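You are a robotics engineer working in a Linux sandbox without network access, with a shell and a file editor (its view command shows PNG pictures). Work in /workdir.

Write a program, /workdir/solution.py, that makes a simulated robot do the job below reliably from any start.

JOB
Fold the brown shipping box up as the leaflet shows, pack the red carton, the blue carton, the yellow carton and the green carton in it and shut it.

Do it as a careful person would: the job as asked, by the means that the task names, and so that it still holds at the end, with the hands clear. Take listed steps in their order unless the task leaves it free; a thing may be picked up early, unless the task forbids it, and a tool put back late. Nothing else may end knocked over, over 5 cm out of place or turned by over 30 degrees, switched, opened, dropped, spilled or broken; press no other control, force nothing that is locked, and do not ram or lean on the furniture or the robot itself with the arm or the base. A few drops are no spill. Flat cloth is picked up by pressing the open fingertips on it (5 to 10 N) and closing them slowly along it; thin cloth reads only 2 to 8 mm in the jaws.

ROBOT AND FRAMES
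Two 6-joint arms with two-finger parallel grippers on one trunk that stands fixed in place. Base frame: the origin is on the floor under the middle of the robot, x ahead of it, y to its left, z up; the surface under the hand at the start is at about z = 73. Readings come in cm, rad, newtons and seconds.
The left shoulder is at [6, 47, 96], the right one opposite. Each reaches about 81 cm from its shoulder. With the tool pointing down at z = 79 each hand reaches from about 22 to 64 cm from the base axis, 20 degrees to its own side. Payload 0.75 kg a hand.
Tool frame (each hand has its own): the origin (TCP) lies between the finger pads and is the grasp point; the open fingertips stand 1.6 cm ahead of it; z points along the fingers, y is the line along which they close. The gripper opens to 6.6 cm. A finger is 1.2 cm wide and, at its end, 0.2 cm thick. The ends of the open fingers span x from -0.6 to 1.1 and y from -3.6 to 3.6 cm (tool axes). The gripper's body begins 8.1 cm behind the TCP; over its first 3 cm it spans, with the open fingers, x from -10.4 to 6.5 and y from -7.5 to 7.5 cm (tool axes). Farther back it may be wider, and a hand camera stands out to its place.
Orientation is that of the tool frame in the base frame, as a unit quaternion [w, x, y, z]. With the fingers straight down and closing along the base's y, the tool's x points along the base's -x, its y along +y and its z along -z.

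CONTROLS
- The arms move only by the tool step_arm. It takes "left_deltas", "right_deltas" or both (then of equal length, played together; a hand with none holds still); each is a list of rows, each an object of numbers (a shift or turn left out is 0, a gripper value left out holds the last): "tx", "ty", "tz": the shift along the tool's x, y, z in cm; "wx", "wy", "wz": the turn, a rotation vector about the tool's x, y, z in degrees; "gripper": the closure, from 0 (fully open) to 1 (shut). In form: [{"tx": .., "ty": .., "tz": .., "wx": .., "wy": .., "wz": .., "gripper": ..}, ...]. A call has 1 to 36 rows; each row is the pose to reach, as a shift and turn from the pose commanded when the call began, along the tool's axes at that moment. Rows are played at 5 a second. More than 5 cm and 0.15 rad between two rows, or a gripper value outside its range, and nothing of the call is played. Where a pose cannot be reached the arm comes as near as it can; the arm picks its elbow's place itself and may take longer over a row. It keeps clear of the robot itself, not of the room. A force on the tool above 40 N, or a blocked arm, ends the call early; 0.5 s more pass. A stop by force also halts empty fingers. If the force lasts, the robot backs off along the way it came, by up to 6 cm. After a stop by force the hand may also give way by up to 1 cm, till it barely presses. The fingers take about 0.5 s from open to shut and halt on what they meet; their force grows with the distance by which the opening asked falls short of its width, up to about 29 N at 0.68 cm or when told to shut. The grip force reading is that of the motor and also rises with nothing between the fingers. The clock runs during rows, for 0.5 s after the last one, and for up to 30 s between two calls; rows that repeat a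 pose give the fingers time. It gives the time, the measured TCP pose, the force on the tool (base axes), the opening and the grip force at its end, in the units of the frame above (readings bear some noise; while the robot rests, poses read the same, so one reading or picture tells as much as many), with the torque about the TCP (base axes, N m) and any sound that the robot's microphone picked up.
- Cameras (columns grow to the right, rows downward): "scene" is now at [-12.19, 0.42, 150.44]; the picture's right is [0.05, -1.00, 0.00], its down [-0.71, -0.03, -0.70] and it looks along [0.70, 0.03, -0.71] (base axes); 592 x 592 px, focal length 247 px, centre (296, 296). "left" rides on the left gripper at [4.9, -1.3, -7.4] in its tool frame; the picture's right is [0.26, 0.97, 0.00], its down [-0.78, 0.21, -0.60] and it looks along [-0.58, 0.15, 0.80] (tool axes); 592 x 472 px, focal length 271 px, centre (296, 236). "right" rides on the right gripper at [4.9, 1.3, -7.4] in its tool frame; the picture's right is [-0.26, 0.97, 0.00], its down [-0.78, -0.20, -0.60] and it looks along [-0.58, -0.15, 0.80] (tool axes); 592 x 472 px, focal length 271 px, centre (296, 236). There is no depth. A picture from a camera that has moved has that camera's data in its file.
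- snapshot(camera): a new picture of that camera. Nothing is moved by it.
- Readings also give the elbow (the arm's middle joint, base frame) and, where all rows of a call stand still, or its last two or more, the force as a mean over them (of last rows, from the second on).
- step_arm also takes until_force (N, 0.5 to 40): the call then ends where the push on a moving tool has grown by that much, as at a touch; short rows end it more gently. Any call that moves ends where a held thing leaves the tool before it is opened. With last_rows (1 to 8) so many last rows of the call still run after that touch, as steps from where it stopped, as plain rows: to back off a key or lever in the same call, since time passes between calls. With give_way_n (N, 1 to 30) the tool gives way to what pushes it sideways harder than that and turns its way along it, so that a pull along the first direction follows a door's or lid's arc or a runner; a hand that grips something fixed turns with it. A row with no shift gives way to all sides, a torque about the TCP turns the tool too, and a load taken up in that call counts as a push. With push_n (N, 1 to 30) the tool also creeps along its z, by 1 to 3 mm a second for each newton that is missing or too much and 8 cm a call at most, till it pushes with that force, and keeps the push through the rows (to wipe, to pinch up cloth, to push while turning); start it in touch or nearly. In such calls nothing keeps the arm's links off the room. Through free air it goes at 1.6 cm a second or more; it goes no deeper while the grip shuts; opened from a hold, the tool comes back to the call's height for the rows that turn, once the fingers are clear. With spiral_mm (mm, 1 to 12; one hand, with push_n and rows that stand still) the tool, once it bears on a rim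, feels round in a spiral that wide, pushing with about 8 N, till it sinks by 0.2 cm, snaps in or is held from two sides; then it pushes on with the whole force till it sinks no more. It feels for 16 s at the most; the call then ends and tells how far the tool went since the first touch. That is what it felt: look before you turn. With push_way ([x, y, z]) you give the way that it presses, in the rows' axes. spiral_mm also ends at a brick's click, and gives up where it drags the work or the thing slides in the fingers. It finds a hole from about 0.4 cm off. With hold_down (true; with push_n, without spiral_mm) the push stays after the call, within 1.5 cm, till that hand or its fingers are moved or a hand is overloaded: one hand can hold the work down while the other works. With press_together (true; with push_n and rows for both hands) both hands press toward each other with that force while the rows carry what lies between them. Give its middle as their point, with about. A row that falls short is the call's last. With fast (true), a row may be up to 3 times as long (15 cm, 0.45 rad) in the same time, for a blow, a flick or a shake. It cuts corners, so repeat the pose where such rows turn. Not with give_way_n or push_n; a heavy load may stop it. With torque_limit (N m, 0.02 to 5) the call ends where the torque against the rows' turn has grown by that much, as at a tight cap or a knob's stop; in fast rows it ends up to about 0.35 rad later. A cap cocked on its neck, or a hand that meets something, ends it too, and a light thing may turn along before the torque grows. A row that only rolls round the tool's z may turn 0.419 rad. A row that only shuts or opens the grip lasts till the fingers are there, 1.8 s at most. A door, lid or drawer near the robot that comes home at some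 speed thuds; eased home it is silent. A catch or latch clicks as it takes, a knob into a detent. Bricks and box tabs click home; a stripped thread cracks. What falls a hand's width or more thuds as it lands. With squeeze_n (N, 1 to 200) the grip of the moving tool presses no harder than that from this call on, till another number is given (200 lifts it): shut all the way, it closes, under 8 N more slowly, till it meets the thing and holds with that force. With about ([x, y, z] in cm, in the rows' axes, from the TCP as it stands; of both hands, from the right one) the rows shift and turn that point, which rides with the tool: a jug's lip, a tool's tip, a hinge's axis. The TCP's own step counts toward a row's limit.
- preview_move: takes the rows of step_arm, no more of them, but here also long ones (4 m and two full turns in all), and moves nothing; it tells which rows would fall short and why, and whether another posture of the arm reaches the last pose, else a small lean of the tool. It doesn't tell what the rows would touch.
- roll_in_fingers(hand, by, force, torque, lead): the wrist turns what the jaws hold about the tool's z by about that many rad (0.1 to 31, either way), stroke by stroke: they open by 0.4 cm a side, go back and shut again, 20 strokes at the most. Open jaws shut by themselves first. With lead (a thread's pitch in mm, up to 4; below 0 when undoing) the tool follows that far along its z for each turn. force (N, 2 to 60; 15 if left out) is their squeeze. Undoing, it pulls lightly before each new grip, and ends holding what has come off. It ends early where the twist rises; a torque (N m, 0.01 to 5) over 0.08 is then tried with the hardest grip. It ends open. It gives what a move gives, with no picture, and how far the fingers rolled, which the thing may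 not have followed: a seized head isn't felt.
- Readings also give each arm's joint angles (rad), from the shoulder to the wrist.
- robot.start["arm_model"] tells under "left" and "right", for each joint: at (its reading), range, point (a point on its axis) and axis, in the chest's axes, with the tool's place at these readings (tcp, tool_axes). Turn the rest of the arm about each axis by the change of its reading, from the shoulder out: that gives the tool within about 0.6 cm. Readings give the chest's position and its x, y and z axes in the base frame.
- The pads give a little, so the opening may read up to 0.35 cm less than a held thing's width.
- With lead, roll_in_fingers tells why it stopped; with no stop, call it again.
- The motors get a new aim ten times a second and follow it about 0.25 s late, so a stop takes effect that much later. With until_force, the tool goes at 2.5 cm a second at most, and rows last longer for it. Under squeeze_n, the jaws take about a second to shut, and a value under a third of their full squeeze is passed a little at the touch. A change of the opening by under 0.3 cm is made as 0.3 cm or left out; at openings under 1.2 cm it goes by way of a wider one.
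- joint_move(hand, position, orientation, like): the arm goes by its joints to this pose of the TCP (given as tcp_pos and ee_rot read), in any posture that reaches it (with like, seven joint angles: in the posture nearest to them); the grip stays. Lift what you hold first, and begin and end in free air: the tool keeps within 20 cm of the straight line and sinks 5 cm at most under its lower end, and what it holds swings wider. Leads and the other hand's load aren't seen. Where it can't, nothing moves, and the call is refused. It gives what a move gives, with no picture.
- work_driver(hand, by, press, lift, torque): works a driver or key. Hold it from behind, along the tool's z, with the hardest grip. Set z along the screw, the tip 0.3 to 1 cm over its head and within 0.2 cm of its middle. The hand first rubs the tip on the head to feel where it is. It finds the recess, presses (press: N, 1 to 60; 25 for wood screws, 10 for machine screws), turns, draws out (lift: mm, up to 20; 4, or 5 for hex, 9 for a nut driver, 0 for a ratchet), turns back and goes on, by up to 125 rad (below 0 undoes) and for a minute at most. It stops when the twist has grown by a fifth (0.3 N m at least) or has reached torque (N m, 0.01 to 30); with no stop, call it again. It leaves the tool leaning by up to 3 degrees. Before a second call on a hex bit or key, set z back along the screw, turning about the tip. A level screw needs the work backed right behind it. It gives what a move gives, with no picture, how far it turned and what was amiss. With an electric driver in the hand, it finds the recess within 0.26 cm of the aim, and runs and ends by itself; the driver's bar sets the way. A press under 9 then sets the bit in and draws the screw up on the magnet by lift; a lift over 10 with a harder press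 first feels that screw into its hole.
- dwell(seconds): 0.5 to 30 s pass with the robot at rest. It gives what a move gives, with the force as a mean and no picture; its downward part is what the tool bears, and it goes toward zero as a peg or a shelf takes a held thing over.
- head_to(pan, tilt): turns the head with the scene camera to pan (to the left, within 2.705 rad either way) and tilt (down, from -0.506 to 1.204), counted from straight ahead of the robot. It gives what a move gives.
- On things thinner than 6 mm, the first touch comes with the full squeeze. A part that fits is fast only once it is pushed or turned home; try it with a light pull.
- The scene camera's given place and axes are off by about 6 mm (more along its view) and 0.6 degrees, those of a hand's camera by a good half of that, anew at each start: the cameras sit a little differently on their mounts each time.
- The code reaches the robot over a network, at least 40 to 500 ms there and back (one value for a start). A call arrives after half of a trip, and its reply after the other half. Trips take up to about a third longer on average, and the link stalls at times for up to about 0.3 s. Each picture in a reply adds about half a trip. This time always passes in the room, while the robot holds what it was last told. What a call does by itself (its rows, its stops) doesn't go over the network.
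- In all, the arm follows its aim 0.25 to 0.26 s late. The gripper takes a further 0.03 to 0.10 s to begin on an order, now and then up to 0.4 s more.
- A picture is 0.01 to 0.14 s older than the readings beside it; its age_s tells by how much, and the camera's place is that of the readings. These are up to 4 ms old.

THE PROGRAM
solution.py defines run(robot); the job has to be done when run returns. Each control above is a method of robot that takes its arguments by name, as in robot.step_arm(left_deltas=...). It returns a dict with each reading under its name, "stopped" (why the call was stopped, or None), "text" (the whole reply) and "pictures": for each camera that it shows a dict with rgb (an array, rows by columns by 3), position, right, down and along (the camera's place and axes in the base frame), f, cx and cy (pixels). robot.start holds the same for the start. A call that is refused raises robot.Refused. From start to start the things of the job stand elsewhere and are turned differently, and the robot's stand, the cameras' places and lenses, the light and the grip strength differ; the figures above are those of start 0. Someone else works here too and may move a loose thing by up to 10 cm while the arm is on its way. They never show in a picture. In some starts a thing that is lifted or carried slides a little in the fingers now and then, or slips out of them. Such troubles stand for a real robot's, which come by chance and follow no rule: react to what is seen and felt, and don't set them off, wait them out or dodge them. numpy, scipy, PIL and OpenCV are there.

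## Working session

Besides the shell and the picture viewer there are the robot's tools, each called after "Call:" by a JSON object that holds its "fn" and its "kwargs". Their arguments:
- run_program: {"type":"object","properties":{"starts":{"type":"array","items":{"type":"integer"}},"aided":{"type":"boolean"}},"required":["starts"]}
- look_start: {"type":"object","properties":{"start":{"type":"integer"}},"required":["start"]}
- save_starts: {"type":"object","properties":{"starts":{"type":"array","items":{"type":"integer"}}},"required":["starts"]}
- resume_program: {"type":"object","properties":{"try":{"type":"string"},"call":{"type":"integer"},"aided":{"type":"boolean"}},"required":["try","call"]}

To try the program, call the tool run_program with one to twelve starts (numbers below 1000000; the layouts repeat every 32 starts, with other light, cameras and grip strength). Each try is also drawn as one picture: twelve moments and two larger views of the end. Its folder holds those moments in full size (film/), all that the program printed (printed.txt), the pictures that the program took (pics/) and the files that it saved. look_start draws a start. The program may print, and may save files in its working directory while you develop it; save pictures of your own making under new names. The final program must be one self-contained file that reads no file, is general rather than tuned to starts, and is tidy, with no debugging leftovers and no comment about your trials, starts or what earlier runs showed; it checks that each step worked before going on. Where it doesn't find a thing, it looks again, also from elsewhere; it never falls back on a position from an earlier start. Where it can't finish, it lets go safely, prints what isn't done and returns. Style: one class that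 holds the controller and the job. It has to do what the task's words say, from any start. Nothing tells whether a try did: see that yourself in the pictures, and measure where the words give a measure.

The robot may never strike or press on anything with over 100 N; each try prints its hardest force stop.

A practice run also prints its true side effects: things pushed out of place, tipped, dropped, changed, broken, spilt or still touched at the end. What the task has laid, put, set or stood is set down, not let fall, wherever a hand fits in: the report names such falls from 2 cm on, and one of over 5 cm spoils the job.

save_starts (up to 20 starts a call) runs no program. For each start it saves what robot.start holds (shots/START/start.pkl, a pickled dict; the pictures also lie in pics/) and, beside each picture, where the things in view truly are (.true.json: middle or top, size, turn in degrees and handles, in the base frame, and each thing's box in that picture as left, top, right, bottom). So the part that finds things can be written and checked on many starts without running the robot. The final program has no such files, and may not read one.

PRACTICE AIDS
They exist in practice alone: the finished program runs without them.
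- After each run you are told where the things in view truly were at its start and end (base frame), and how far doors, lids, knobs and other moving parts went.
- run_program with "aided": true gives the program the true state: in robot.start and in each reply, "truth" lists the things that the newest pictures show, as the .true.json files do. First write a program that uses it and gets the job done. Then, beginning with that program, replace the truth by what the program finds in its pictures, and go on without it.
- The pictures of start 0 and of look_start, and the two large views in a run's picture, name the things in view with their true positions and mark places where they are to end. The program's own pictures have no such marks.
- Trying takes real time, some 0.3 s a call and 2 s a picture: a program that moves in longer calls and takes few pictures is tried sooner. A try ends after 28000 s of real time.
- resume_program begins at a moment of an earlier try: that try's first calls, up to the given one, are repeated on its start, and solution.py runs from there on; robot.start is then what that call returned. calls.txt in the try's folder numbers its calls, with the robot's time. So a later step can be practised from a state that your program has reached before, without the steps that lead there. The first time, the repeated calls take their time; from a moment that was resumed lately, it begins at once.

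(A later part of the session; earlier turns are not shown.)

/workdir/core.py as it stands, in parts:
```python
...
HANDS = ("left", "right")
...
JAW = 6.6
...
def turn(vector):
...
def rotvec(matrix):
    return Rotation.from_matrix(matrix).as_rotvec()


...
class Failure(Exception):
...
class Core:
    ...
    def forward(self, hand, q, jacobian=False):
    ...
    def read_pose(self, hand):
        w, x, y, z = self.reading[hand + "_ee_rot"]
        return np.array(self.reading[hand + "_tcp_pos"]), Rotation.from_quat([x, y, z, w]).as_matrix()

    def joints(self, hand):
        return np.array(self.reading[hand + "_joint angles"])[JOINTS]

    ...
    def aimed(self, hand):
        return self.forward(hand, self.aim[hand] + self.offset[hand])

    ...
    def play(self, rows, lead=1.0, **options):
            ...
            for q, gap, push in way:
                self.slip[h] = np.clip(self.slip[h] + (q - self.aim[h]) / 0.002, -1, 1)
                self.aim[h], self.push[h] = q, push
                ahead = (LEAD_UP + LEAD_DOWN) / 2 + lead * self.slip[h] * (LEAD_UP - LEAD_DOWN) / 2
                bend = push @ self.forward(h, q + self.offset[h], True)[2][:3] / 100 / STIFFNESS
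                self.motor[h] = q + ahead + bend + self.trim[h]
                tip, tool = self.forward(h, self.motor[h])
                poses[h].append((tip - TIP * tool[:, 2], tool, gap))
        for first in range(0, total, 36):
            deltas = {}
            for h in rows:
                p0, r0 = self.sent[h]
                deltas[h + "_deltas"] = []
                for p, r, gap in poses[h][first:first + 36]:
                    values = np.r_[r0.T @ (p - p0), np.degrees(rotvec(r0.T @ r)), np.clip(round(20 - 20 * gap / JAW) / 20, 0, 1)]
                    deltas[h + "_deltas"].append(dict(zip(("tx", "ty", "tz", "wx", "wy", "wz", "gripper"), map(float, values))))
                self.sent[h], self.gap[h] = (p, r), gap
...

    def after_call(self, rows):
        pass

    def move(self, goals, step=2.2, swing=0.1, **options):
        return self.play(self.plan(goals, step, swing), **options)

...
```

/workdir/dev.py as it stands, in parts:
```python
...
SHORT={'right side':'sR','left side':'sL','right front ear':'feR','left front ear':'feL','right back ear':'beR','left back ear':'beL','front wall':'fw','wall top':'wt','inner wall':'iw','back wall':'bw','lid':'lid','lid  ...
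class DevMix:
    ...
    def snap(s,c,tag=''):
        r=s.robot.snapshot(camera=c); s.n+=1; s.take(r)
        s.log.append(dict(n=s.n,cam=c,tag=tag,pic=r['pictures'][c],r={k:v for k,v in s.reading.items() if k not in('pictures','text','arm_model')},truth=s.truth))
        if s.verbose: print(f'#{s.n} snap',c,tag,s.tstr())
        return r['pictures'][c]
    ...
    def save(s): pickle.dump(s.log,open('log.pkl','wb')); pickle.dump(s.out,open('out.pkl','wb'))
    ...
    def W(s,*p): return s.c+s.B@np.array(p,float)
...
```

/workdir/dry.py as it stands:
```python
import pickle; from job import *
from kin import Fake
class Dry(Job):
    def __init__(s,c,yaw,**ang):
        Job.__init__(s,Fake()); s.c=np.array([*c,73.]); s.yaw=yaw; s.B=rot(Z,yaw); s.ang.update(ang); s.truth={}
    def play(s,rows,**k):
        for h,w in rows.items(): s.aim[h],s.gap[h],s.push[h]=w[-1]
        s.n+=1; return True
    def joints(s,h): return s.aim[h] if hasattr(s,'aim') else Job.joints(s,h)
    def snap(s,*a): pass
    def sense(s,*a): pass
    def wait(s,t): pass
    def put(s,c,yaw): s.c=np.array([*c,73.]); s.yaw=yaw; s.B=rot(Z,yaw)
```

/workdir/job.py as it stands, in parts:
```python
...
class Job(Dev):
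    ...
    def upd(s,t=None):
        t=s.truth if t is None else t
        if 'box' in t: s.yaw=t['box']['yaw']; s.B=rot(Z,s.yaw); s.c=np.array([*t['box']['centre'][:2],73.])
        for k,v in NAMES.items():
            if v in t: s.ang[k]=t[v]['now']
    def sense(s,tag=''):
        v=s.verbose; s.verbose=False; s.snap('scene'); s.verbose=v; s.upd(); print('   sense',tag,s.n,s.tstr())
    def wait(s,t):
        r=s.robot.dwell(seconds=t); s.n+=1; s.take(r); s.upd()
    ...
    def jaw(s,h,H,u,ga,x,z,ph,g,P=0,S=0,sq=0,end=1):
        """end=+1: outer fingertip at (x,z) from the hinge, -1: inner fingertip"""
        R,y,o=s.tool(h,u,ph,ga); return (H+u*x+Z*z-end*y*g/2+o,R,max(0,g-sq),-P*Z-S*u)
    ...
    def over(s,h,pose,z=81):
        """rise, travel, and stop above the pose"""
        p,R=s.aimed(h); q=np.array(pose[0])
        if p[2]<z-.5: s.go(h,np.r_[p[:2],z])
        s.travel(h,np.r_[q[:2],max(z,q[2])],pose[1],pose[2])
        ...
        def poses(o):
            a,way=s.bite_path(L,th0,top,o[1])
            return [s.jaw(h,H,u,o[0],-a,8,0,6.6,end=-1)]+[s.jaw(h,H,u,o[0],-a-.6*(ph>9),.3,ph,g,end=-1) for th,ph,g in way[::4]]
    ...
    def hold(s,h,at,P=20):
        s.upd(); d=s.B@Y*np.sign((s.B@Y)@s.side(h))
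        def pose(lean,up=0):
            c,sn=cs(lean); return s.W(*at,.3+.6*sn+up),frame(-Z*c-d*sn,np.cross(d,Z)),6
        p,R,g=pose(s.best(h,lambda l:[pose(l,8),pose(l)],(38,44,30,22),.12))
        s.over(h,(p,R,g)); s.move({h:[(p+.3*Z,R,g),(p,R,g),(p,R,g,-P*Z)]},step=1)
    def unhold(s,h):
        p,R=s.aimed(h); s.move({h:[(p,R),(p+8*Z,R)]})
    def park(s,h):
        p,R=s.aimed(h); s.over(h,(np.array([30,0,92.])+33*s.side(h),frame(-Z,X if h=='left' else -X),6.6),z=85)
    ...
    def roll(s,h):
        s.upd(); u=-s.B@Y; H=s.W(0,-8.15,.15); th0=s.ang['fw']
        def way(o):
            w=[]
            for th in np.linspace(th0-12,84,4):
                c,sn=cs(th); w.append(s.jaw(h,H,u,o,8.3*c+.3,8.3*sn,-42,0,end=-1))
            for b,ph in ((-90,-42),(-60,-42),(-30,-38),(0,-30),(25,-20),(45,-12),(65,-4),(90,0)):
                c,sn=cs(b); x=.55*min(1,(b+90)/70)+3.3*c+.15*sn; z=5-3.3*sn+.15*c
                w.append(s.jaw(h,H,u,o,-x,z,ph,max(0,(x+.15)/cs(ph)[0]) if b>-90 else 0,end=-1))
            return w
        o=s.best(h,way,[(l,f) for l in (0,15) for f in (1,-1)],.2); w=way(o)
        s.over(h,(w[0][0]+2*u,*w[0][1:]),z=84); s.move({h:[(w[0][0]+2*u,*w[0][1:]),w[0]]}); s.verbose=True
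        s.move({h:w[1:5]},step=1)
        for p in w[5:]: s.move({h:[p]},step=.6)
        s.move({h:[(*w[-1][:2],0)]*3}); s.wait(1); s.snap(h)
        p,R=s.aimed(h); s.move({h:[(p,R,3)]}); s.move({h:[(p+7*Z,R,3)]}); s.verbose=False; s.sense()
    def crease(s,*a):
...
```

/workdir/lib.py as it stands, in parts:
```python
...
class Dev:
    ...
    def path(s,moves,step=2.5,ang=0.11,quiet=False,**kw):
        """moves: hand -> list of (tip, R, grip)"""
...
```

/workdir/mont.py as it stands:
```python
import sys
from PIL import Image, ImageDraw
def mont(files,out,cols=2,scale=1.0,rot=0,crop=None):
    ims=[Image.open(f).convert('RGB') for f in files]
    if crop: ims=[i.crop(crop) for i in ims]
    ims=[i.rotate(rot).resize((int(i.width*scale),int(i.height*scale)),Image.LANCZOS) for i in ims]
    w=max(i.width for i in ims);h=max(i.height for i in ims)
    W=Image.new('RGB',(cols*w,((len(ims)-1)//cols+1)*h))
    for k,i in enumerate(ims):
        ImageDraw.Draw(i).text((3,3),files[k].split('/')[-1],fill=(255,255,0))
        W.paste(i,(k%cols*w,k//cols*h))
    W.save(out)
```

```bash
cd /workdir && sed -n 232,240p runs/044_start0/calls.txt | cut -c1-150; cat > solution.py <<'E'
import sys; sys.path.insert(0,'/workdir')
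from job import *
def run(robot):
    d=Job(robot,'044_start0'); d.verbose=True; h='left'
    try:
        p,R=d.aimed(h)
        d.move({h:[(p,R,0,-12*Z)]*2},squeeze_n=10)
        d.move({h:[(p-.5*Z,R,0,-15*Z)]*2})
        d.move({h:[(p-1*Z,R,0,-15*Z)]*2})
        d.move({h:[(p-1*Z,R,0,-15*Z)]*2},squeeze_n=200)
        d.move({h:[(p-1*Z,R,0,-22*Z)]*2})
        d.snap('left'); d.snap('right')
        d.move({h:[(p-.5*Z,R,1.5)]*2})
        d.move({h:[(p-.5*Z,R,3)]*2})
    finally: d.save()
E
```

```text
232 484.4 s step_arm
233 486.6 s step_arm
234 488.9 s step_arm
235 490.3 s step_arm
236 492.1 s dwell
237 492.4 s snapshot
238 493.8 s step_arm
239 495.3 s step_arm
240 495.7 s snapshot
```

Call:
{"fn": "resume_program", "kwargs": {"try": "044_start0", "call": 236, "aided": true}}

```text
start 0: the program ran to its end; ended at 503 s after 9 calls; force stops 0; side effects: spares parcel inner is still touched; spares parcel left back ear is still touched; picture: runs/045_start0/film.png
truly, at the start (base frame, cm): brown shipping box middle [43.1, 3.1, 73.1], turned 161.0 degrees; red carton middle [51.0, 33.5, 74.2], turned -124.0 degrees; brown shipping box inside top [43.1, 3.0, 73.3], turned 161.0 degrees; blue carton middle [40.9, 43.4, 74.2], turned 110.0 degrees; yellow carton middle [37.6, -35.3, 73.9], turned 110.0 degrees; green carton middle [61.9, -40.6, 74.1], turned -74.0 degrees; brown shipping box lid middle [36.3, -16.4, 73.1], turned to 0.0 degrees (shut 90.0, open 0.0); brown shipping box back wall middle [39.6, -6.9, 73.1], turned to -0.0 degrees (shut 90.0, open 0.0); brown shipping box left lid wing middle [46.6, -20.3, 73.1], turned to 0.0 degrees (shut 90.0, open 0.0); brown shipping box right front ear middle [35.3, 17.2, 73.1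], turned to -0.0 degrees (shut 90.0, open 0.0); brown shipping box lid flap middle [33.1, -25.4, 73.1], turned to 0.0 degrees (shut 90.0, open 0.0); brown shipping box left back ear middle [51.0, -10.8, 73.1], turned to 0.0 degrees (shut 90.0, open 0.0); brown shipping box right lid wing middle [25.8, -13.0, 73.1], turned to 0.0 degrees (shut 90.0, open 0.0); brown shipping box wall top middle [47.5, 15.7, 73.1], turned to -0.0 degrees (shut 90.0, open 0.0); brown shipping box front wall middle [46.6, 13.1, 73.1], turned to -0.0 degrees (shut 90.0, open 0.0); brown shipping box inner wall middle [48.4, 18.2, 73.1], turned to -0.0 degrees (shut 90.0, open 0.0)
truly, at the end (base frame, cm): brown shipping box middle [36.6, 0.5, 73.1], turned 178.0 degrees; red carton middle [51.0, 33.5, 74.2], turned -124.0 degrees; brown shipping box inside top [36.6, 0.3, 73.3], turned 178.0 degrees; blue carton middle [40.9, 43.4, 74.2], turned 110.0 degrees; yellow carton middle [37.4, -36.2, 73.9], turned 111.0 degrees; green carton middle [61.9, -40.6, 74.1], turned -74.0 degrees; brown shipping box inner wall middle [36.9, 7.2, 76.2], turned to 94.9 degrees (shut 90.0, open 0.0); brown shipping box front wall middle [36.9, 8.7, 75.6], turned to 87.9 degrees (shut 90.0, open 0.0); brown shipping box wall top middle [36.9, 8.5, 78.1], turned to 60.0 degrees (shut 90.0, open 0.0); brown shipping box left front ear middle [43.7, 8.1, 75.7], turned to 89.4 degrees (shut 90.0, open 0.0); brown shipping box back wall middle [36.3, -10.1, 73.1], turned to 0.0 degrees (shut 90.0, open 0.0); brown shipping box left back ear middle [43.4, -8.2, 75.6], turned to 77.5 degrees (shut 90.0, open 0.0); brown shipping box right back ear middle [29.3, -7.3, 75.6], turned to 85.5 degrees (shut 90.0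, open 0.0); brown shipping box left side middle [46.3, 0.1, 75.6], turned to 88.0 degrees (shut 90.0, open 0.0); brown shipping box right side middle [26.9, 0.8, 75.6], turned to 87.9 degrees (shut 90.0, open 0.0); brown shipping box lid middle [35.9, -20.1, 73.2], turned to -0.0 degrees (shut 90.0, open 0.0)
truly, parts that move: brown shipping box lid turns from 90 (shut) to 0 (open) degrees: 0 at the start, -0.1 to 0 on the way, -0 at the end; brown shipping box back wall turns from 90 (shut) to 0 (open) degrees: -0 at the start, -0.5 to 1.5 on the way, 0 at the end; brown shipping box left lid wing turns from 90 (shut) to 0 (open) degrees: 0 at the start, 0 to 1.3 on the way, 1.2 at the end; brown shipping box right front ear turns from 90 (shut) to 0 (open) degrees: -0 at the start, -0 to 99.3 on the way, 89.4 at the end; brown shipping box lid flap turns from 90 (shut) to 0 (open) degrees: 0 at the start, 0 to 0.4 on the way, 0.4 at the end; brown shipping box left back ear turns from 90 (shut) to 0 (open) degrees: 0 at the start, -0.4 to 152.3 on the way, 77.5 at the end; brown shipping box right lid wing turns from 90 (shut) to 0 (open) degrees: 0 at the start, 0 to 0.6 on the way, 0.5 at the end; brown shipping box wall top turns from 90 (shut) to 0 (open) degrees: -0 at the start, -0 to 70.9 on the way, 60 at the end
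#237 L[-0.53 -8.25  2.99] e[-0.58  0.32  0.98] F[-8.  7. 23.] w0.8/19 | [36.9, -0.3, 73.2] 177.0 t0 sR=88 sL=88 feR=90 feL=90 beR=86 beL=86 fw=90 wt=70 iw=110
#238 L[-0.48 -8.28  2.88] e[-0.53  0.29  1.37] F[-2.  0. 26.] w0.8/20 | [36.9, -0.3, 73.2] 177.0 t0 sR=88 sL=88 feR=90 feL=90 beR=86 beL=86 fw=90 wt=70 iw=110
#239 L[-0.52 -8.25  2.74] e[-0.57  0.32  1.74] F[ 3. -7. 28.] w0.9/20 | [36.9, -0.3, 73.2] 177.0 t0 sR=88 sL=88 feR=90 feL=90 beR=86 beL=86 fw=90 wt=70 iw=110
#240 L[-0.5  -8.29  2.64] e[-0.55  0.29  1.64] F[ 2. -6. 28.] w0.8/19 | [36.9, -0.3, 73.2] 177.0 t0 sR=88 sL=88 feR=90 feL=90 beR=86 beL=86 fw=90 wt=70 iw=110
#241 L[-0.52 -8.24  2.57] e[-0.57  0.34  1.56] F[-4. -0. 28.] w0.9/20 | [36.9, -0.3, 73.2] 177.0 t0 sR=88 sL=88 feR=90 feL=90 beR=86 beL=86 fw=90 wt=71 iw=109
#242 snap left  [36.8, -0.3, 73.2] 177.0 t0 sR=88 sL=88 feR=90 feL=90 beR=86 beL=86 fw=90 wt=71 iw=109
#243 snap right  [36.8, -0.3, 73.2] 177.0 t0 sR=88 sL=88 feR=90 feL=90 beR=86 beL=86 fw=90 wt=71 iw=109
#244 L[ 0.18 -8.69  1.89] e[ 0.14 -0.12  0.39] F[ 0. -1.  0.] w1.7/2 | [36.6, 0.4, 73.1] 178.0 t0 sR=88 sL=88 feR=90 feL=90 beR=86 beL=78 fw=89 wt=64 iw=104
#245 L[ 0.2  -8.45  2.01] e[0.15 0.12 0.51] F[-2.  4. -1.] w3.0/1 | [36.6, 0.5, 73.1] 178.0 t0 sR=88 sL=88 feR=89 feL=89 beR=86 beL=78 fw=88 wt=60 iw=95
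```

```bash
cd /workdir && ls runs/045_start0/pics && python3 -c "
from mont import mont
import glob
f=sorted(glob.glob('runs/045_start0/pics/*left.png')+glob.glob('runs/045_start0/pics/*right.png'))[-2:]
mont(f,'pics/m.png',2,1.3)"
```

```text
292_left.json
292_left.png
293_right.json
293_right.png
```

View /workdir/pics/m.png

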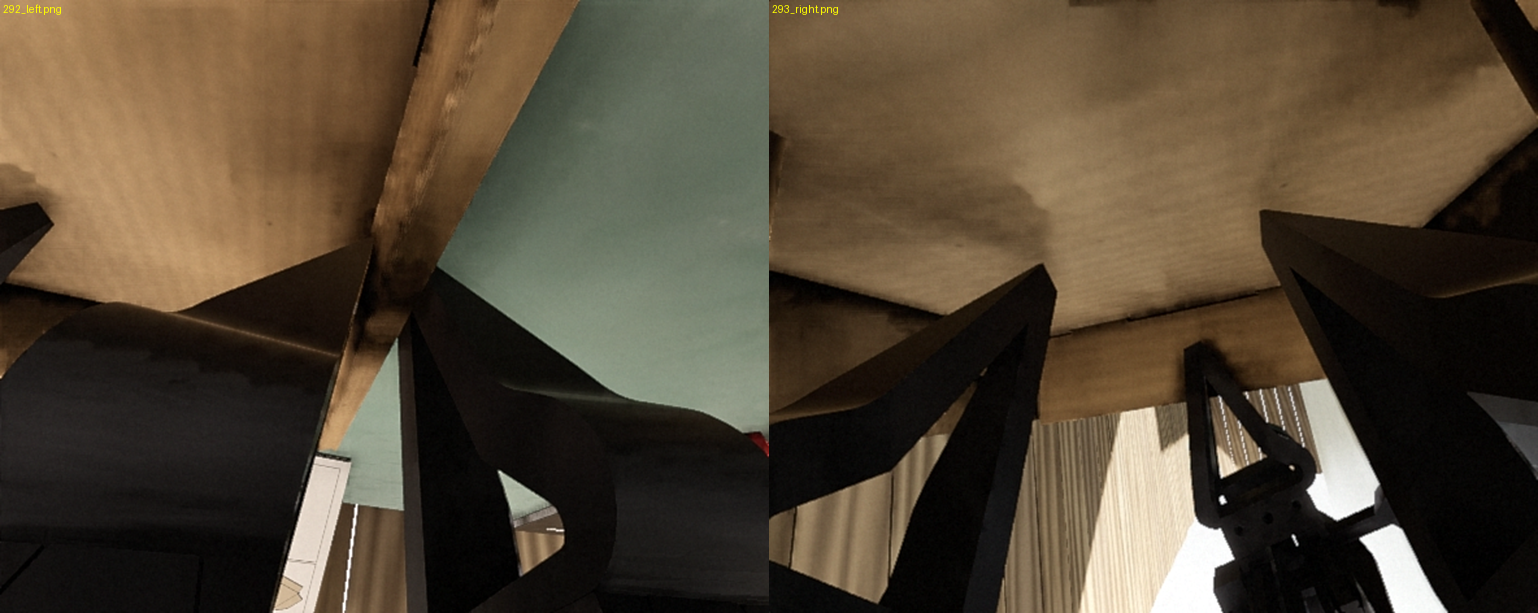

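```bash
cd /workdir && cat > solution.py <<'E'
import sys; sys.path.insert(0,'/workdir')
from job import *
def run(robot):
    d=Job(robot,'044_start0'); h='left'
    def fine(): print('     ',{v:d.truth[k]['now'] for k,v in SHORT.items() if k in d.truth and v in('sR','sL','feR','feL','fw','wt','iw')})
    try:
        fine(); d.unhold('right'); r='right'; d.verbose=True
        p,R=d.aimed(h); d.move({h:[(p,R,0,-10*Z)]*2}); d.upd(); fine()
        for sx in (1,-1):
            H=d.W(9.65*sx,3,0); u=d.B@X*sx
            at=lambda x,z=3.3:d.jaw(r,H,u,(30,1),x,z,-8 if sx<0 else 0,0,end=0)
            d.over(r,at(2),z=83); d.move({r:[at(2)]}); d.move({r:[at(.2)]},step=.5); fine(); d.move({r:[at(-.4)]},step=.5); fine()
            d.move({r:[at(-.9)]},step=.5); fine(); d.move({r:[at(2),at(2,9)]}); fine()
        d.move({h:[(p,R,0,-20*Z)]*2}); fine()
        d.move({h:[(p,R,1.5)]*2}); fine()
    finally: d.save()
E
cat > t10.py <<'E'
import dry,job,solution
from dry import *
solution.Job=lambda r,n:D
D=Dry((36.9,-.3),177); D.park('left'); D.park('right'); D.save=lambda:0; D.truth={}
solution.run(None)
E
python3 t10.py | tail -3
```

```text
      {}
      {}
      {}
```

Call:
{"fn": "resume_program", "kwargs": {"try": "044_start0", "call": 236, "aided": true}}

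```text
start 0: the program ran to its end; ended at 521 s after 18 calls; force stops 0; side effects: spares parcel front is still touched; spares parcel inner is still touched; picture: runs/046_start0/film.png
truly, at the start (base frame, cm): brown shipping box middle [43.1, 3.1, 73.1], turned 161.0 degrees; red carton middle [51.0, 33.5, 74.2], turned -124.0 degrees; brown shipping box inside top [43.1, 3.0, 73.3], turned 161.0 degrees; blue carton middle [40.9, 43.4, 74.2], turned 110.0 degrees; yellow carton middle [37.6, -35.3, 73.9], turned 110.0 degrees; green carton middle [61.9, -40.6, 74.1], turned -74.0 degrees; brown shipping box lid middle [36.3, -16.4, 73.1], turned to 0.0 degrees (shut 90.0, open 0.0); brown shipping box back wall middle [39.6, -6.9, 73.1], turned to -0.0 degrees (shut 90.0, open 0.0); brown shipping box left lid wing middle [46.6, -20.3, 73.1], turned to 0.0 degrees (shut 90.0, open 0.0); brown shipping box right front ear middle [35.3, 17.2, 73.1], turned to -0.0 degrees (shut 90.0, open 0.0); brown shipping box lid flap middle [33.1, -25.4, 73.1], turned to 0.0 degrees (shut 90.0, open 0.0); brown shipping box left back ear middle [51.0, -10.8, 73.1], turned to 0.0 degrees (shut 90.0, open 0.0); brown shipping box right lid wing middle [25.8, -13.0, 73.1], turned to 0.0 degrees (shut 90.0, open 0.0); brown shipping box wall top middle [47.5, 15.7, 73.1], turned to -0.0 degrees (shut 90.0, open 0.0); brown shipping box front wall middle [46.6, 13.1, 73.1], turned to -0.0 degrees (shut 90.0, open 0.0); brown shipping box inner wall middle [48.4, 18.2, 73.1], turned to -0.0 degrees (shut 90.0, open 0.0)
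truly, at the end (base frame, cm): brown shipping box middle [36.3, 0.7, 73.1], turned 177.0 degrees; red carton middle [51.0, 33.5, 74.2], turned -124.0 degrees; brown shipping box inside top [36.3, 0.5, 73.3], turned 177.0 degrees; blue carton middle [40.9, 43.4, 74.2], turned 110.0 degrees; yellow carton middle [37.4, -36.2, 73.9], turned 111.0 degrees; green carton middle [61.9, -40.6, 74.1], turned -74.0 degrees; brown shipping box inner wall middle [36.7, 7.9, 75.9], turned to 106.4 degrees (shut 90.0, open 0.0); brown shipping box front wall middle [36.7, 8.9, 75.6], turned to 89.3 degrees (shut 90.0, open 0.0); brown shipping box wall top middle [36.7, 8.6, 78.1], turned to 64.1 degrees (shut 90.0, open 0.0); brown shipping box left front ear middle [43.5, 8.2, 75.7], turned to 89.6 degrees (shut 90.0, open 0.0); brown shipping box right side middle [26.6, 1.2, 75.6], turned to 87.9 degrees (shut 90.0, open 0.0); brown shipping box left side middle [46.0, 0.2, 75.6], turned to 87.9 degrees (shut 90.0, open 0.0); brown shipping box left back ear middle [43.0, -7.7, 75.6], turned to 85.3 degrees (shut 90.0, open 0.0); brown shipping box back wall middle [35.8, -9.9, 73.1], turned to 0.0 degrees (shut 90.0, open 0.0); brown shipping box left lid wing middle [46.3, -20.7, 73.2], turned to 1.1 degrees (shut 90.0, open 0.0); brown shipping box lid middle [35.3, -19.9, 73.1], turned to -0.0 degrees (shut 90.0, open 0.0)
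truly, parts that move: brown shipping box lid turns from 90 (shut) to 0 (open) degrees: 0 at the start, -1 to 0 on the way, -0 at the end; brown shipping box back wall turns from 90 (shut) to 0 (open) degrees: -0 at the start, -1.6 to -0 on the way, 0 at the end; brown shipping box left lid wing turns from 90 (shut) to 0 (open) degrees: 0 at the start, 0 to 1.1 on the way, 1.1 at the end; brown shipping box right front ear turns from 90 (shut) to 0 (open) degrees: -0 at the start, -0 to -0 on the way, -0 at the end; brown shipping box lid flap turns from 90 (shut) to 0 (open) degrees: 0 at the start, 0 to 0 on the way, 0 at the end; brown shipping box left back ear turns from 90 (shut) to 0 (open) degrees: 0 at the start, 0 to 85.9 on the way, 85.3 at the end; brown shipping box right lid wing turns from 90 (shut) to 0 (open) degrees: 0 at the start, 0 to 0.5 on the way, 0.5 at the end; brown shipping box wall top turns from 90 (shut) to 0 (open) degrees: -0 at the start, -0 to 70.5 on the way, 64.1 at the end
: 90.0, 'wt': 70.3, 'iw': 109.8}
#243 R[8.14 1.67 7.37] e[-1.11 -1.33  3.77] F[3. 5. 1.] w0.0/21 | [36.8, -0.3, 73.2] 177.0 t1 sR=88 sL=88 beR=86 beL=86 fw=90 wt=70 iw=110
      {'sR': 88.3, 'sL': 88.3, 'fw': 90.0, 'wt': 70.3, 'iw': 109.8}
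#244 R[7.52 1.74 7.31] e[-1.23 -1.26  3.71] F[3. 4. 2.] w0.0/21 | [36.8, -0.3, 73.2] 177.0 t1 sR=88 sL=88 beR=86 beL=86 fw=90 wt=70 iw=110 bw=-1
      {'sR': 88.3, 'sL': 88.3, 'fw': 90.0, 'wt': 70.3, 'iw': 109.7}
#245 R[10.74  1.79 12.91] e[-0.91 -1.21  3.61] F[ 0. -1. -3.] w0.0/20 | [36.8, -0.3, 73.2] 177.0 t1 sR=88 sL=88 beR=86 beL=86 fw=90 wt=70 iw=110 bw=-1
      {'sR': 88.3, 'sL': 88.3, 'fw': 90.0, 'wt': 70.4, 'iw': 109.7}
#246 R[10.88  1.87 13.59] e[-0.77 -1.13  3.59] F[-1. -0. -4.] w0.0/20 | [36.8, -0.3, 73.2] 177.0 t1 sR=88 sL=88 beR=86 beL=86 fw=90 wt=70 iw=110 bw=-1
#247 R[-12.57   2.39  14.19] e[-0.88 -0.61  4.19] F[ 7.  6. -0.] w0.0/20 | [36.8, -0.2, 73.3] 177.0 t1 sR=88 sL=88 beR=86 beL=86 fw=90 wt=70 iw=110 bw=-2 lid=-1 wL=1
#248 R[-12.91   2.03   8.11] e[-1.22 -0.97  4.51] F[-2. -1.  2.] w0.0/20 | [36.7, -0.2, 73.3] 177.0 t1 sR=88 sL=88 beR=86 beL=86 fw=90 wt=70 iw=110 bw=-1 lid=-1 wL=1
#249 R[-10.81   1.85   7.44] e[-0.92 -1.15  3.84] F[-7. -6. -4.] w0.0/20 | [36.7, -0.2, 73.3] 177.0 t1 sR=88 sL=88 beR=86 beL=86 fw=90 wt=70 iw=110 bw=-1 wL=1
      {'sR': 88.3, 'sL': 88.3, 'fw': 90.0, 'wt': 70.4, 'iw': 109.6}
#250 R[-10.32   1.78   7.44] e[-1.03 -1.22  3.84] F[-7. -7. -2.] w0.0/20 | [36.7, -0.2, 73.3] 177.0 t1 sR=88 sL=88 beR=86 beL=86 fw=90 wt=70 iw=110 bw=-1 wL=1
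      {'sR': 88.3, 'sL': 88.3, 'fw': 90.0, 'wt': 70.4, 'iw': 109.6}
#251 R[-9.78  1.8   7.48] e[-0.99 -1.2   3.88] F[-7. -6. -2.] w0.0/20 | [36.7, -0.2, 73.3] 177.0 t1 sR=88 sL=88 beR=86 beL=86 fw=90 wt=70 iw=110 bw=-1 wL=1
      {'sR': 88.3, 'sL': 88.3, 'fw': 90.0, 'wt': 70.4, 'iw': 109.6}
#252 R[-12.43   2.28  13.15] e[-0.74 -0.72  3.85] F[ 1.  1. -3.] w0.0/20 | [36.7, -0.2, 73.3] 177.0 t1 sR=88 sL=88 beR=86 beL=86 fw=90 wt=70 iw=110 bw=-1 wL=1
      {'sR': 88.4, 'sL': 88.3, 'fw': 90.0, 'wt': 70.4, 'iw': 109.6}
#253 L[-0.35 -8.43  2.83] e[-0.29  0.15  0.82] F[-7.  6. 24.] w0.8/19 | [36.7, -0.2, 73.3] 177.0 t1 sR=88 sL=88 beR=86 beL=86 fw=90 wt=70 iw=110 bw=-1 wL=1
      {'sR': 88.4, 'sL': 88.3, 'fw': 90.0, 'wt': 70.5, 'iw': 109.6}
#254 L[ 0.32 -8.94  1.6 ] e[ 0.37 -0.36 -0.4 ] F[ 2. -2.  1.] w1.5/3 | [36.3, 0.7, 73.1] 177.0 t0 sR=88 sL=88 beR=85 beL=85 fw=89 wt=64 iw=106 wL=1
      {'sR': 87.9, 'sL': 87.9, 'fw': 89.3, 'wt': 64.1, 'iw': 106.4}
```

```bash
cd /workdir && python3 - <<'E'
import pickle
for o in pickle.load(open('runs/044_start0/out.pkl','rb')):
    if o['stopped']: print(o['n'],o['stopped'])
s=open('core.py').read()
a=s.index("        for first in range(0, total, 36):"); b=s.index("    def after_call")
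s=s[:a]+'''        first = 0
        while first < total:
            deltas = {}
            for h in poses:
                p0, r0 = self.sent[h]
                deltas[h + "_deltas"] = []
                for p, r, gap in poses[h][first:first + 36]:
                    values = np.r_[r0.T @ (p - p0), np.degrees(rotvec(r0.T @ r)), np.clip(round(20 - 20 * gap / JAW) / 20, 0, 1)]
                    deltas[h + "_deltas"].append(dict(zip(("tx", "ty", "tz", "wx", "wy", "wz", "gripper"), map(float, values))))
                self.sent[h], self.gap[h] = (p, r), gap
            self.reading = self.robot.step_arm(**deltas, **options)
            stop, wanted = self.reading["stopped"] or "", dict(self.sent)
            if stop or "out of reach" in self.reading["text"]:
                self.sent = {h: self.read_pose(h) for h in HANDS}
            if "left the tool" in stop:
                for h in HANDS:
                    poses.setdefault(h, [(*wanted[h], self.gap[h])] * total)
                first += max(0, int(re.search(r"row (\\d+)", stop).group(1)) - 1)
                for h in HANDS:
                    (p0, r0), (p, r, gap) = self.sent[h], poses[h][first]
                    poses[h].insert(first, ((p0 + p) / 2, r0 @ turn(rotvec(r0.T @ r) / 2), gap))
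                total += 1
            elif stop or "out of reach" in self.reading["text"]:
                for h in HANDS:
                    self.aim[h], self.push[h] = self.joints(h), np.zeros(3)
                self.after_call(rows)
                if not stop or "out of reach" in stop:
                    raise Failure("a pose was out of reach")
                return False
            else:
                first += 36
            self.after_call(rows)
        return True

'''+s[b:]
s="import re\n\n"+s
open('core.py','w').write(s)
s=open('solution.py').read()
s=s.replace("        fine(); d.unhold","        d.park('left'); d.hold('right',(0,2)); d.roll('left'); fine(); d.unhold")
open('solution.py','w').write(s)
s=open('job.py').read()
s=s.replace("""s.wait(1); s.snap(h)
        p,R=s.aimed(h); s.move({h:[(p,R,3)]}); s.move({h:[(p+7*Z,R,3)]}); s.verbose=False; s.sense()""","""s.wait(1); s.verbose=False""")
open('job.py','w').write(s)
E
```

```text
233 stopped in row 2 (left hand): the held thing left the tool; the commanded pose is now the measured one
234 stopped in row 3 (left hand): the held thing left the tool; the commanded pose is now the measured one
```

Call:
{"fn": "resume_program", "kwargs": {"try": "044_start0", "call": 221, "aided": true}}

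```text
start 0: the program crashed; ended at 500 s after 20 calls; force stops 0; side effects: spares parcel front is still touched; spares parcel roll is still touched; spares parcel inner is still touched; spares parcel right side is still touched; picture: runs/047_start0/film.png
truly, at the start (base frame, cm): brown shipping box middle [43.1, 3.1, 73.1], turned 161.0 degrees; red carton middle [51.0, 33.5, 74.2], turned -124.0 degrees; brown shipping box inside top [43.1, 3.0, 73.3], turned 161.0 degrees; blue carton middle [40.9, 43.4, 74.2], turned 110.0 degrees; yellow carton middle [37.6, -35.3, 73.9], turned 110.0 degrees; green carton middle [61.9, -40.6, 74.1], turned -74.0 degrees; brown shipping box lid middle [36.3, -16.4, 73.1], turned to 0.0 degrees (shut 90.0, open 0.0); brown shipping box back wall middle [39.6, -6.9, 73.1], turned to -0.0 degrees (shut 90.0, open 0.0); brown shipping box left lid wing middle [46.6, -20.3, 73.1], turned to 0.0 degrees (shut 90.0, open 0.0); brown shipping box right front ear middle [35.3, 17.2, 73.1], turned to -0.0 degrees (shut 90.0, open 0.0); brown shipping box lid flap middle [33.1, -25.4, 73.1], turned to 0.0 degrees (shut 90.0, open 0.0); brown shipping box left back ear middle [51.0, -10.8, 73.1], turned to 0.0 degrees (shut 90.0, open 0.0); brown shipping box right lid wing middle [25.8, -13.0, 73.1], turned to 0.0 degrees (shut 90.0, open 0.0); brown shipping box wall top middle [47.5, 15.7, 73.1], turned to -0.0 degrees (shut 90.0, open 0.0); brown shipping box front wall middle [46.6, 13.1, 73.1], turned to -0.0 degrees (shut 90.0, open 0.0); brown shipping box inner wall middle [48.4, 18.2, 73.1], turned to -0.0 degrees (shut 90.0, open 0.0)
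truly, at the end (base frame, cm): brown shipping box middle [36.8, 0.4, 73.1], turned 176.0 degrees; red carton middle [51.0, 33.5, 74.2], turned -124.0 degrees; brown shipping box inside top [36.8, 0.3, 73.3], turned 176.0 degrees; blue carton middle [40.9, 43.4, 74.2], turned 110.0 degrees; yellow carton middle [37.6, -35.4, 73.9], turned 110.0 degrees; green carton middle [61.9, -40.6, 74.1], turned -74.0 degrees; brown shipping box wall top middle [37.2, 6.5, 77.3], turned to 119.2 degrees (shut 90.0, open 0.0); brown shipping box front wall middle [37.2, 7.6, 75.4], turned to 112.7 degrees (shut 90.0, open 0.0); brown shipping box inner wall middle [37.1, 4.7, 75.3], turned to -3.9 degrees (shut 90.0, open 0.0); brown shipping box right side middle [25.8, 1.1, 75.2], turned to 56.8 degrees (shut 90.0, open 0.0); brown shipping box right back ear middle [27.5, -7.3, 76.6], turned to 80.1 degrees (shut 90.0, open 0.0); brown shipping box right front ear middle [26.5, 6.0, 75.4], turned to 171.3 degrees (shut 90.0, open 0.0); brown shipping box left front ear middle [47.7, 4.7, 75.4], turned to 171.3 degrees (shut 90.0, open 0.0); brown shipping box left side middle [47.7, -0.3, 75.2], turned to 56.9 degrees (shut 90.0, open 0.0); brown shipping box back wall middle [36.1, -10.1, 73.2], turned to 0.1 degrees (shut 90.0, open 0.0); brown shipping box left back ear middle [44.9, -8.4, 76.6], turned to 80.4 degrees (shut 90.0, open 0.0)
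truly, parts that move: brown shipping box lid turns from 90 (shut) to 0 (open) degrees: 0 at the start, -0.1 to 0 on the way, -0.1 at the end; brown shipping box back wall turns from 90 (shut) to 0 (open) degrees: -0 at the start, -0.3 to 1.5 on the way, 0.1 at the end; brown shipping box left lid wing turns from 90 (shut) to 0 (open) degrees: 0 at the start, 0 to 1.3 on the way, 1.2 at the end; brown shipping box right front ear turns from 90 (shut) to 0 (open) degrees: -0 at the start, -0 to 171.3 on the way, 171.3 at the end; brown shipping box lid flap turns from 90 (shut) to 0 (open) degrees: 0 at the start, 0 to 0.4 on the way, 0.4 at the end; brown shipping box left back ear turns from 90 (shut) to 0 (open) degrees: 0 at the start, -0.4 to 152.3 on the way, 80.4 at the end; brown shipping box right lid wing turns from 90 (shut) to 0 (open) degrees: 0 at the start, 0 to 0.6 on the way, 0.5 at the end; brown shipping box wall top turns from 90 (shut) to 0 (open) degrees: -0 at the start, -0 to 119.2 on the way, 119.2 at the end
1   2.25] F[ 9. -6. 20.] w3.9/0 | [36.7, 0.4, 73.1] 176.0 t0 sR=63 sL=63 feR=152 feL=152 beR=80 beL=80 fw=109 wt=40 iw=11
#232 L[-0.53 -5.34  5.22] e[-0.53  1.42  2.48] F[ 5. -3. 18.] w3.3/0 | [36.7, 0.4, 73.1] 176.0 t0 sR=58 sL=58 feR=152 feL=152 beR=80 beL=80 fw=112 wt=46 iw=11
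#233 L[-0.61 -5.78  4.81] e[-0.61  1.42  2.51] F[ 2.  1. 12.] w2.4/4 | [36.7, 0.4, 73.1] 176.0 t0 sR=55 sL=55 feR=152 feL=152 beR=80 beL=80 fw=113 wt=56 iw=10
#234 L[-0.59 -6.6   4.18] e[-0.59  1.28  2.17] F[ 6. -5. 17.] w1.3/14 | [36.7, 0.4, 73.1] 176.0 t0 sR=58 sL=58 feR=169 feL=169 beR=80 beL=80 fw=111 wt=101 iw=3
#235 L[-0.59 -6.7   4.17] e[-0.59  1.18  2.16] F[ 5. -3. 19.] w0.8/29 | [36.8, 0.4, 73.1] 176.0 t0 sR=57 sL=57 feR=171 feL=171 beR=80 beL=80 fw=112 wt=119 iw=-3
      {'sR': 57.1, 'sL': 57.0, 'feR': 171.3, 'feL': 171.3, 'fw': 112.5, 'wt': 118.9, 'iw': -3.2}
#238 L[-0.57 -6.65  4.25] e[-0.67  1.22  2.25] F[ 4. -1. 29.] w0.8/29 | [36.8, 0.4, 73.1] 176.0 t0 sR=57 sL=57 feR=171 feL=171 beR=80 beL=80 fw=113 wt=119 iw=-4
      {'sR': 57.1, 'sL': 57.0, 'feR': 171.3, 'feL': 171.3, 'fw': 112.6, 'wt': 119.2, 'iw': -3.6}
#239 R[ 0.    2.19 10.14] e[-0.1   0.18  0.14] F[ 0.  0. -2.] w5.9/0 | [36.8, 0.4, 73.1] 176.0 t0 sR=57 sL=57 feR=171 feL=171 beR=80 beL=80 fw=113 wt=119 iw=-4
#240 R[11.61  2.96 10.2 ] e[-0.04 -0.04  0.2 ] F[-3. -5. -2.] w0.0/21 | [36.8, 0.4, 73.1] 176.0 t0 sR=57 sL=57 feR=171 feL=171 beR=80 beL=80 fw=113 wt=119 iw=-4
  !! 241  ["right hand out of reach, approached as far as the arm can: row 3 (row 3: the arm would meet the robot's body; short by 0.4 cm and 0.0 rad)"]
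#241 R[11.58  2.98  4.25] e[0. 0. 0.] F[-2. -2.  1.] w0.0/20 | [36.8, 0.4, 73.1] 176.0 t0 sR=57 sL=57 feR=171 feL=171 beR=80 beL=80 fw=113 wt=119 iw=-4
Traceback (most recent call last):
  File "solution.py", line 12, in run
    d.over(r,at(2),z=83); d.move({r:[at(2)]}); d.move({r:[at(.2)]},step=.5); fine(); d.move({r:[at(-.4)]},step=.5); fine()
                          ~~~~~~^^^^^^^^^^^^^
  File "/workdir/core.py", line 276, in move
    return self.play(self.plan(goals, step, swing), **options)
           ~~~~~~~~~^^^^^^^^^^^^^^^^^^^^^^^^^^^^^^^^^^^^^^^^^^
  File "/workdir/core.py", line 265, in play
    raise Failure("a pose was out of reach")
core.Failure: a pose was out of reach
```

```bash
cd /workdir && cut -c1-210 runs/047_start0/printed.txt | head -14; python3 -c "
from mont import mont
import glob
print(sorted(glob.glob('runs/044_start0/pics/*.png')))
mont(['runs/044_start0/pics/254_left.png','runs/044_start0/pics/289_left.png'],'pics/m.png',2,1.3)"
```

```text
   option 38 [0.37]
   option (15, 1) [-0.03 -2.57  0.04 -1.55]
       (0, 1) j4=0.65 b14.3 h16.8 | j4=0.65 b14.2 h15.4 | j4=0.64 b14.1 h13.8 | j4=0.62 b14.0 h11.7 | j4=0.61 b13.9 h10.7 | j4=0.59 b13.9 h9.1 | j4=0.55 b13.8 h7.6 | j4=0.54 b13.6 h5.2 | j1=0.54 b13.3 h3.1 | j1
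       (0, -1) j5=0.46 b10.3 h16.8 | j5=0.36 b10.2 h15.4 | j5=0.27 b10.1 h13.8 | j5=0.19 b10.0 h11.7 | j5=0.16 b9.9 h10.7 | j5=0.18 b9.9 h9.1 | j5=0.05 b9.8 h7.6 | j5=0.00! b9.6 h5.4 | j5=0.00! b9.5 h3.0 | j5=0
       (15, 1) j4=0.44 b11.1 h16.5 | j4=0.41 b11.3 h15.1 | j4=0.37 b11.3 h13.4 | j4=0.33 b11.1 h11.4 | j4=0.31 b11.1 h10.5 | j4=0.30 b11.0 h9.2 | j4=0.23 b11.0 h7.2 | j4=0.16 b10.8 h5.0 | j4=0.27 b10.5 h3.2 | j
       (15, -1) j4=0.44 b6.5 h16.5 | j4=0.40 b6.4 h15.1 | j4=0.36 b6.3 h13.4 | j4=0.33 b6.5 h11.4 | j4=0.31 b6.5 h10.5 | j4=0.30 b6.1 h9.2 | j4=0.23 b6.0 h7.2 | j5=0.00! b6.2 h5.3 | j5=0.00! b7.1 h4.2 | j5=0.00
#227 L[-0.33 -8.56  8.75] e[-0.33 -0.15  0.19] F[ 3. -4.  0.] w0.0/23 | [36.7, 0.4, 73.1] 176.0 t0 sR=81 sL=79 feR=90 feL=90 beR=80 beL=80 fw=90 wt=3 iw=2
#228 L[-0.51 -7.49  7.87] e[-0.51 -0.04  0.53] F[ 5. -6.  6.] w2.6/0 | [36.7, 0.4, 73.1] 176.0 t0 sR=80 sL=78 feR=114 feL=108 beR=80 beL=80 fw=94 wt=15 iw=13
#229 L[-0.53 -6.65  6.54] e[-0.53  0.04  0.82] F[ 4. -6.  8.] w4.3/1 | [36.7, 0.4, 73.1] 176.0 t0 sR=80 sL=78 feR=123 feL=114 beR=80 beL=80 fw=94 wt=37 iw=13
#230 L[-0.47 -5.65  6.17] e[-0.47  0.72  1.89] F[ 8. -6. 16.] w4.5/0 | [36.7, 0.4, 73.1] 176.0 t0 sR=70 sL=69 feR=149 feL=147 beR=80 beL=80 fw=104 wt=36 iw=11
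#231 L[-0.55 -5.37  5.61] e[-0.55  1.1   2.25] F[ 9. -6. 20.] w3.9/0 | [36.7, 0.4, 73.1] 176.0 t0 sR=63 sL=63 feR=152 feL=152 beR=80 beL=80 fw=109 wt=40 iw=11
#232 L[-0.53 -5.34  5.22] e[-0.53  1.42  2.48] F[ 5. -3. 18.] w3.3/0 | [36.7, 0.4, 73.1] 176.0 t0 sR=58 sL=58 feR=152 feL=152 beR=80 beL=80 fw=112 wt=46 iw=11
#233 L[-0.61 -5.78  4.81] e[-0.61  1.42  2.51] F[ 2.  1. 12.] w2.4/4 | [36.7, 0.4, 73.1] 176.0 t0 sR=55 sL=55 feR=152 feL=152 beR=80 beL=80 fw=113 wt=56 iw=10
#234 L[-0.59 -6.6   4.18] e[-0.59  1.28  2.17] F[ 6. -5. 17.] w1.3/14 | [36.7, 0.4, 73.1] 176.0 t0 sR=58 sL=58 feR=169 feL=169 beR=80 beL=80 fw=111 wt=101 iw=3
['runs/044_start0/pics/203_scene.png', 'runs/044_start0/pics/208_scene.png', 'runs/044_start0/pics/211_scene.png', 'runs/044_start0/pics/228_scene.png', 'runs/044_start0/pics/241_scene.png', 'runs/044_start0/pics/247_scene.png', 'runs/044_start0/pics/253_scene.png', 'runs/044_start0/pics/254_left.png', 'runs/044_start0/pics/261_scene.png', 'runs/044_start0/pics/266_scene.png', 'runs/044_start0/pics/283_left.png', 'runs/044_start0/pics/286_scene.png', 'runs/044_start0/pics/288_scene.png', 'runs/044_start0/pics/289_left.png']
```

View /workdir/pics/m.png

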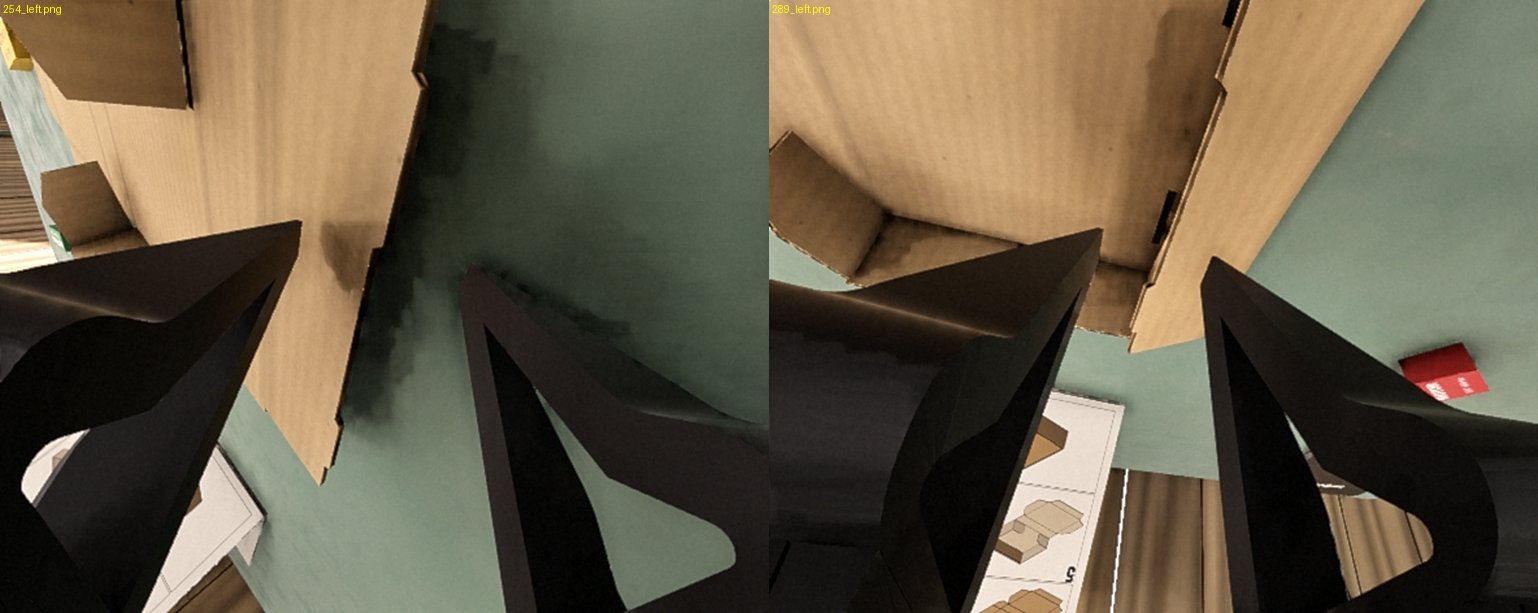

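```bash
cd /workdir && cat > solution.py <<'E'
import sys; sys.path.insert(0,'/workdir')
from job import *
def run(robot):
    d=Job(robot,'044_start0'); h='left'; r='right'
    def fine(): print('     ',{v:d.truth[k]['now'] for k,v in SHORT.items() if k in d.truth and v in('sR','sL','feR','feL','fw','wt','iw')})
    try:
        if robot:
            p,R=d.forward(r,[o for o in d.out if o['n']==234][0][r]['q']); d.sent[r]=(p-TIP*R[:,2],R); d.aim[r]=d.joints(r); d.push[r]=np.zeros(3)
        d.unhold('right'); d.verbose=True
        p,R=d.aimed(h); d.move({h:[(p,R,0,-10*Z)]*2}); d.upd(); fine()
        for sx in (1,-1):
            H=d.W(9.65*sx,4,0); u=d.B@X*sx
            at=lambda x,z=3.5:d.jaw(r,H,u,(25,1),x,z,5 if sx>0 else -8,0,end=0)
            d.over(r,at(1.4),z=83); d.move({r:[at(1.4)]}); d.move({r:[at(.2)]},step=.5); d.move({r:[at(-.5)]},step=.5); fine()
            d.move({r:[at(-1)]},step=.5); fine(); d.move({r:[at(1.2),at(1.2,9)]}); fine()
        d.move({h:[(p,R,0,-20*Z)]*2}); fine()
        d.move({h:[(p,R,1.5)]*2}); fine()
    finally: d.save()
E
python3 t10.py | tail -1
```

```text
      {}
```

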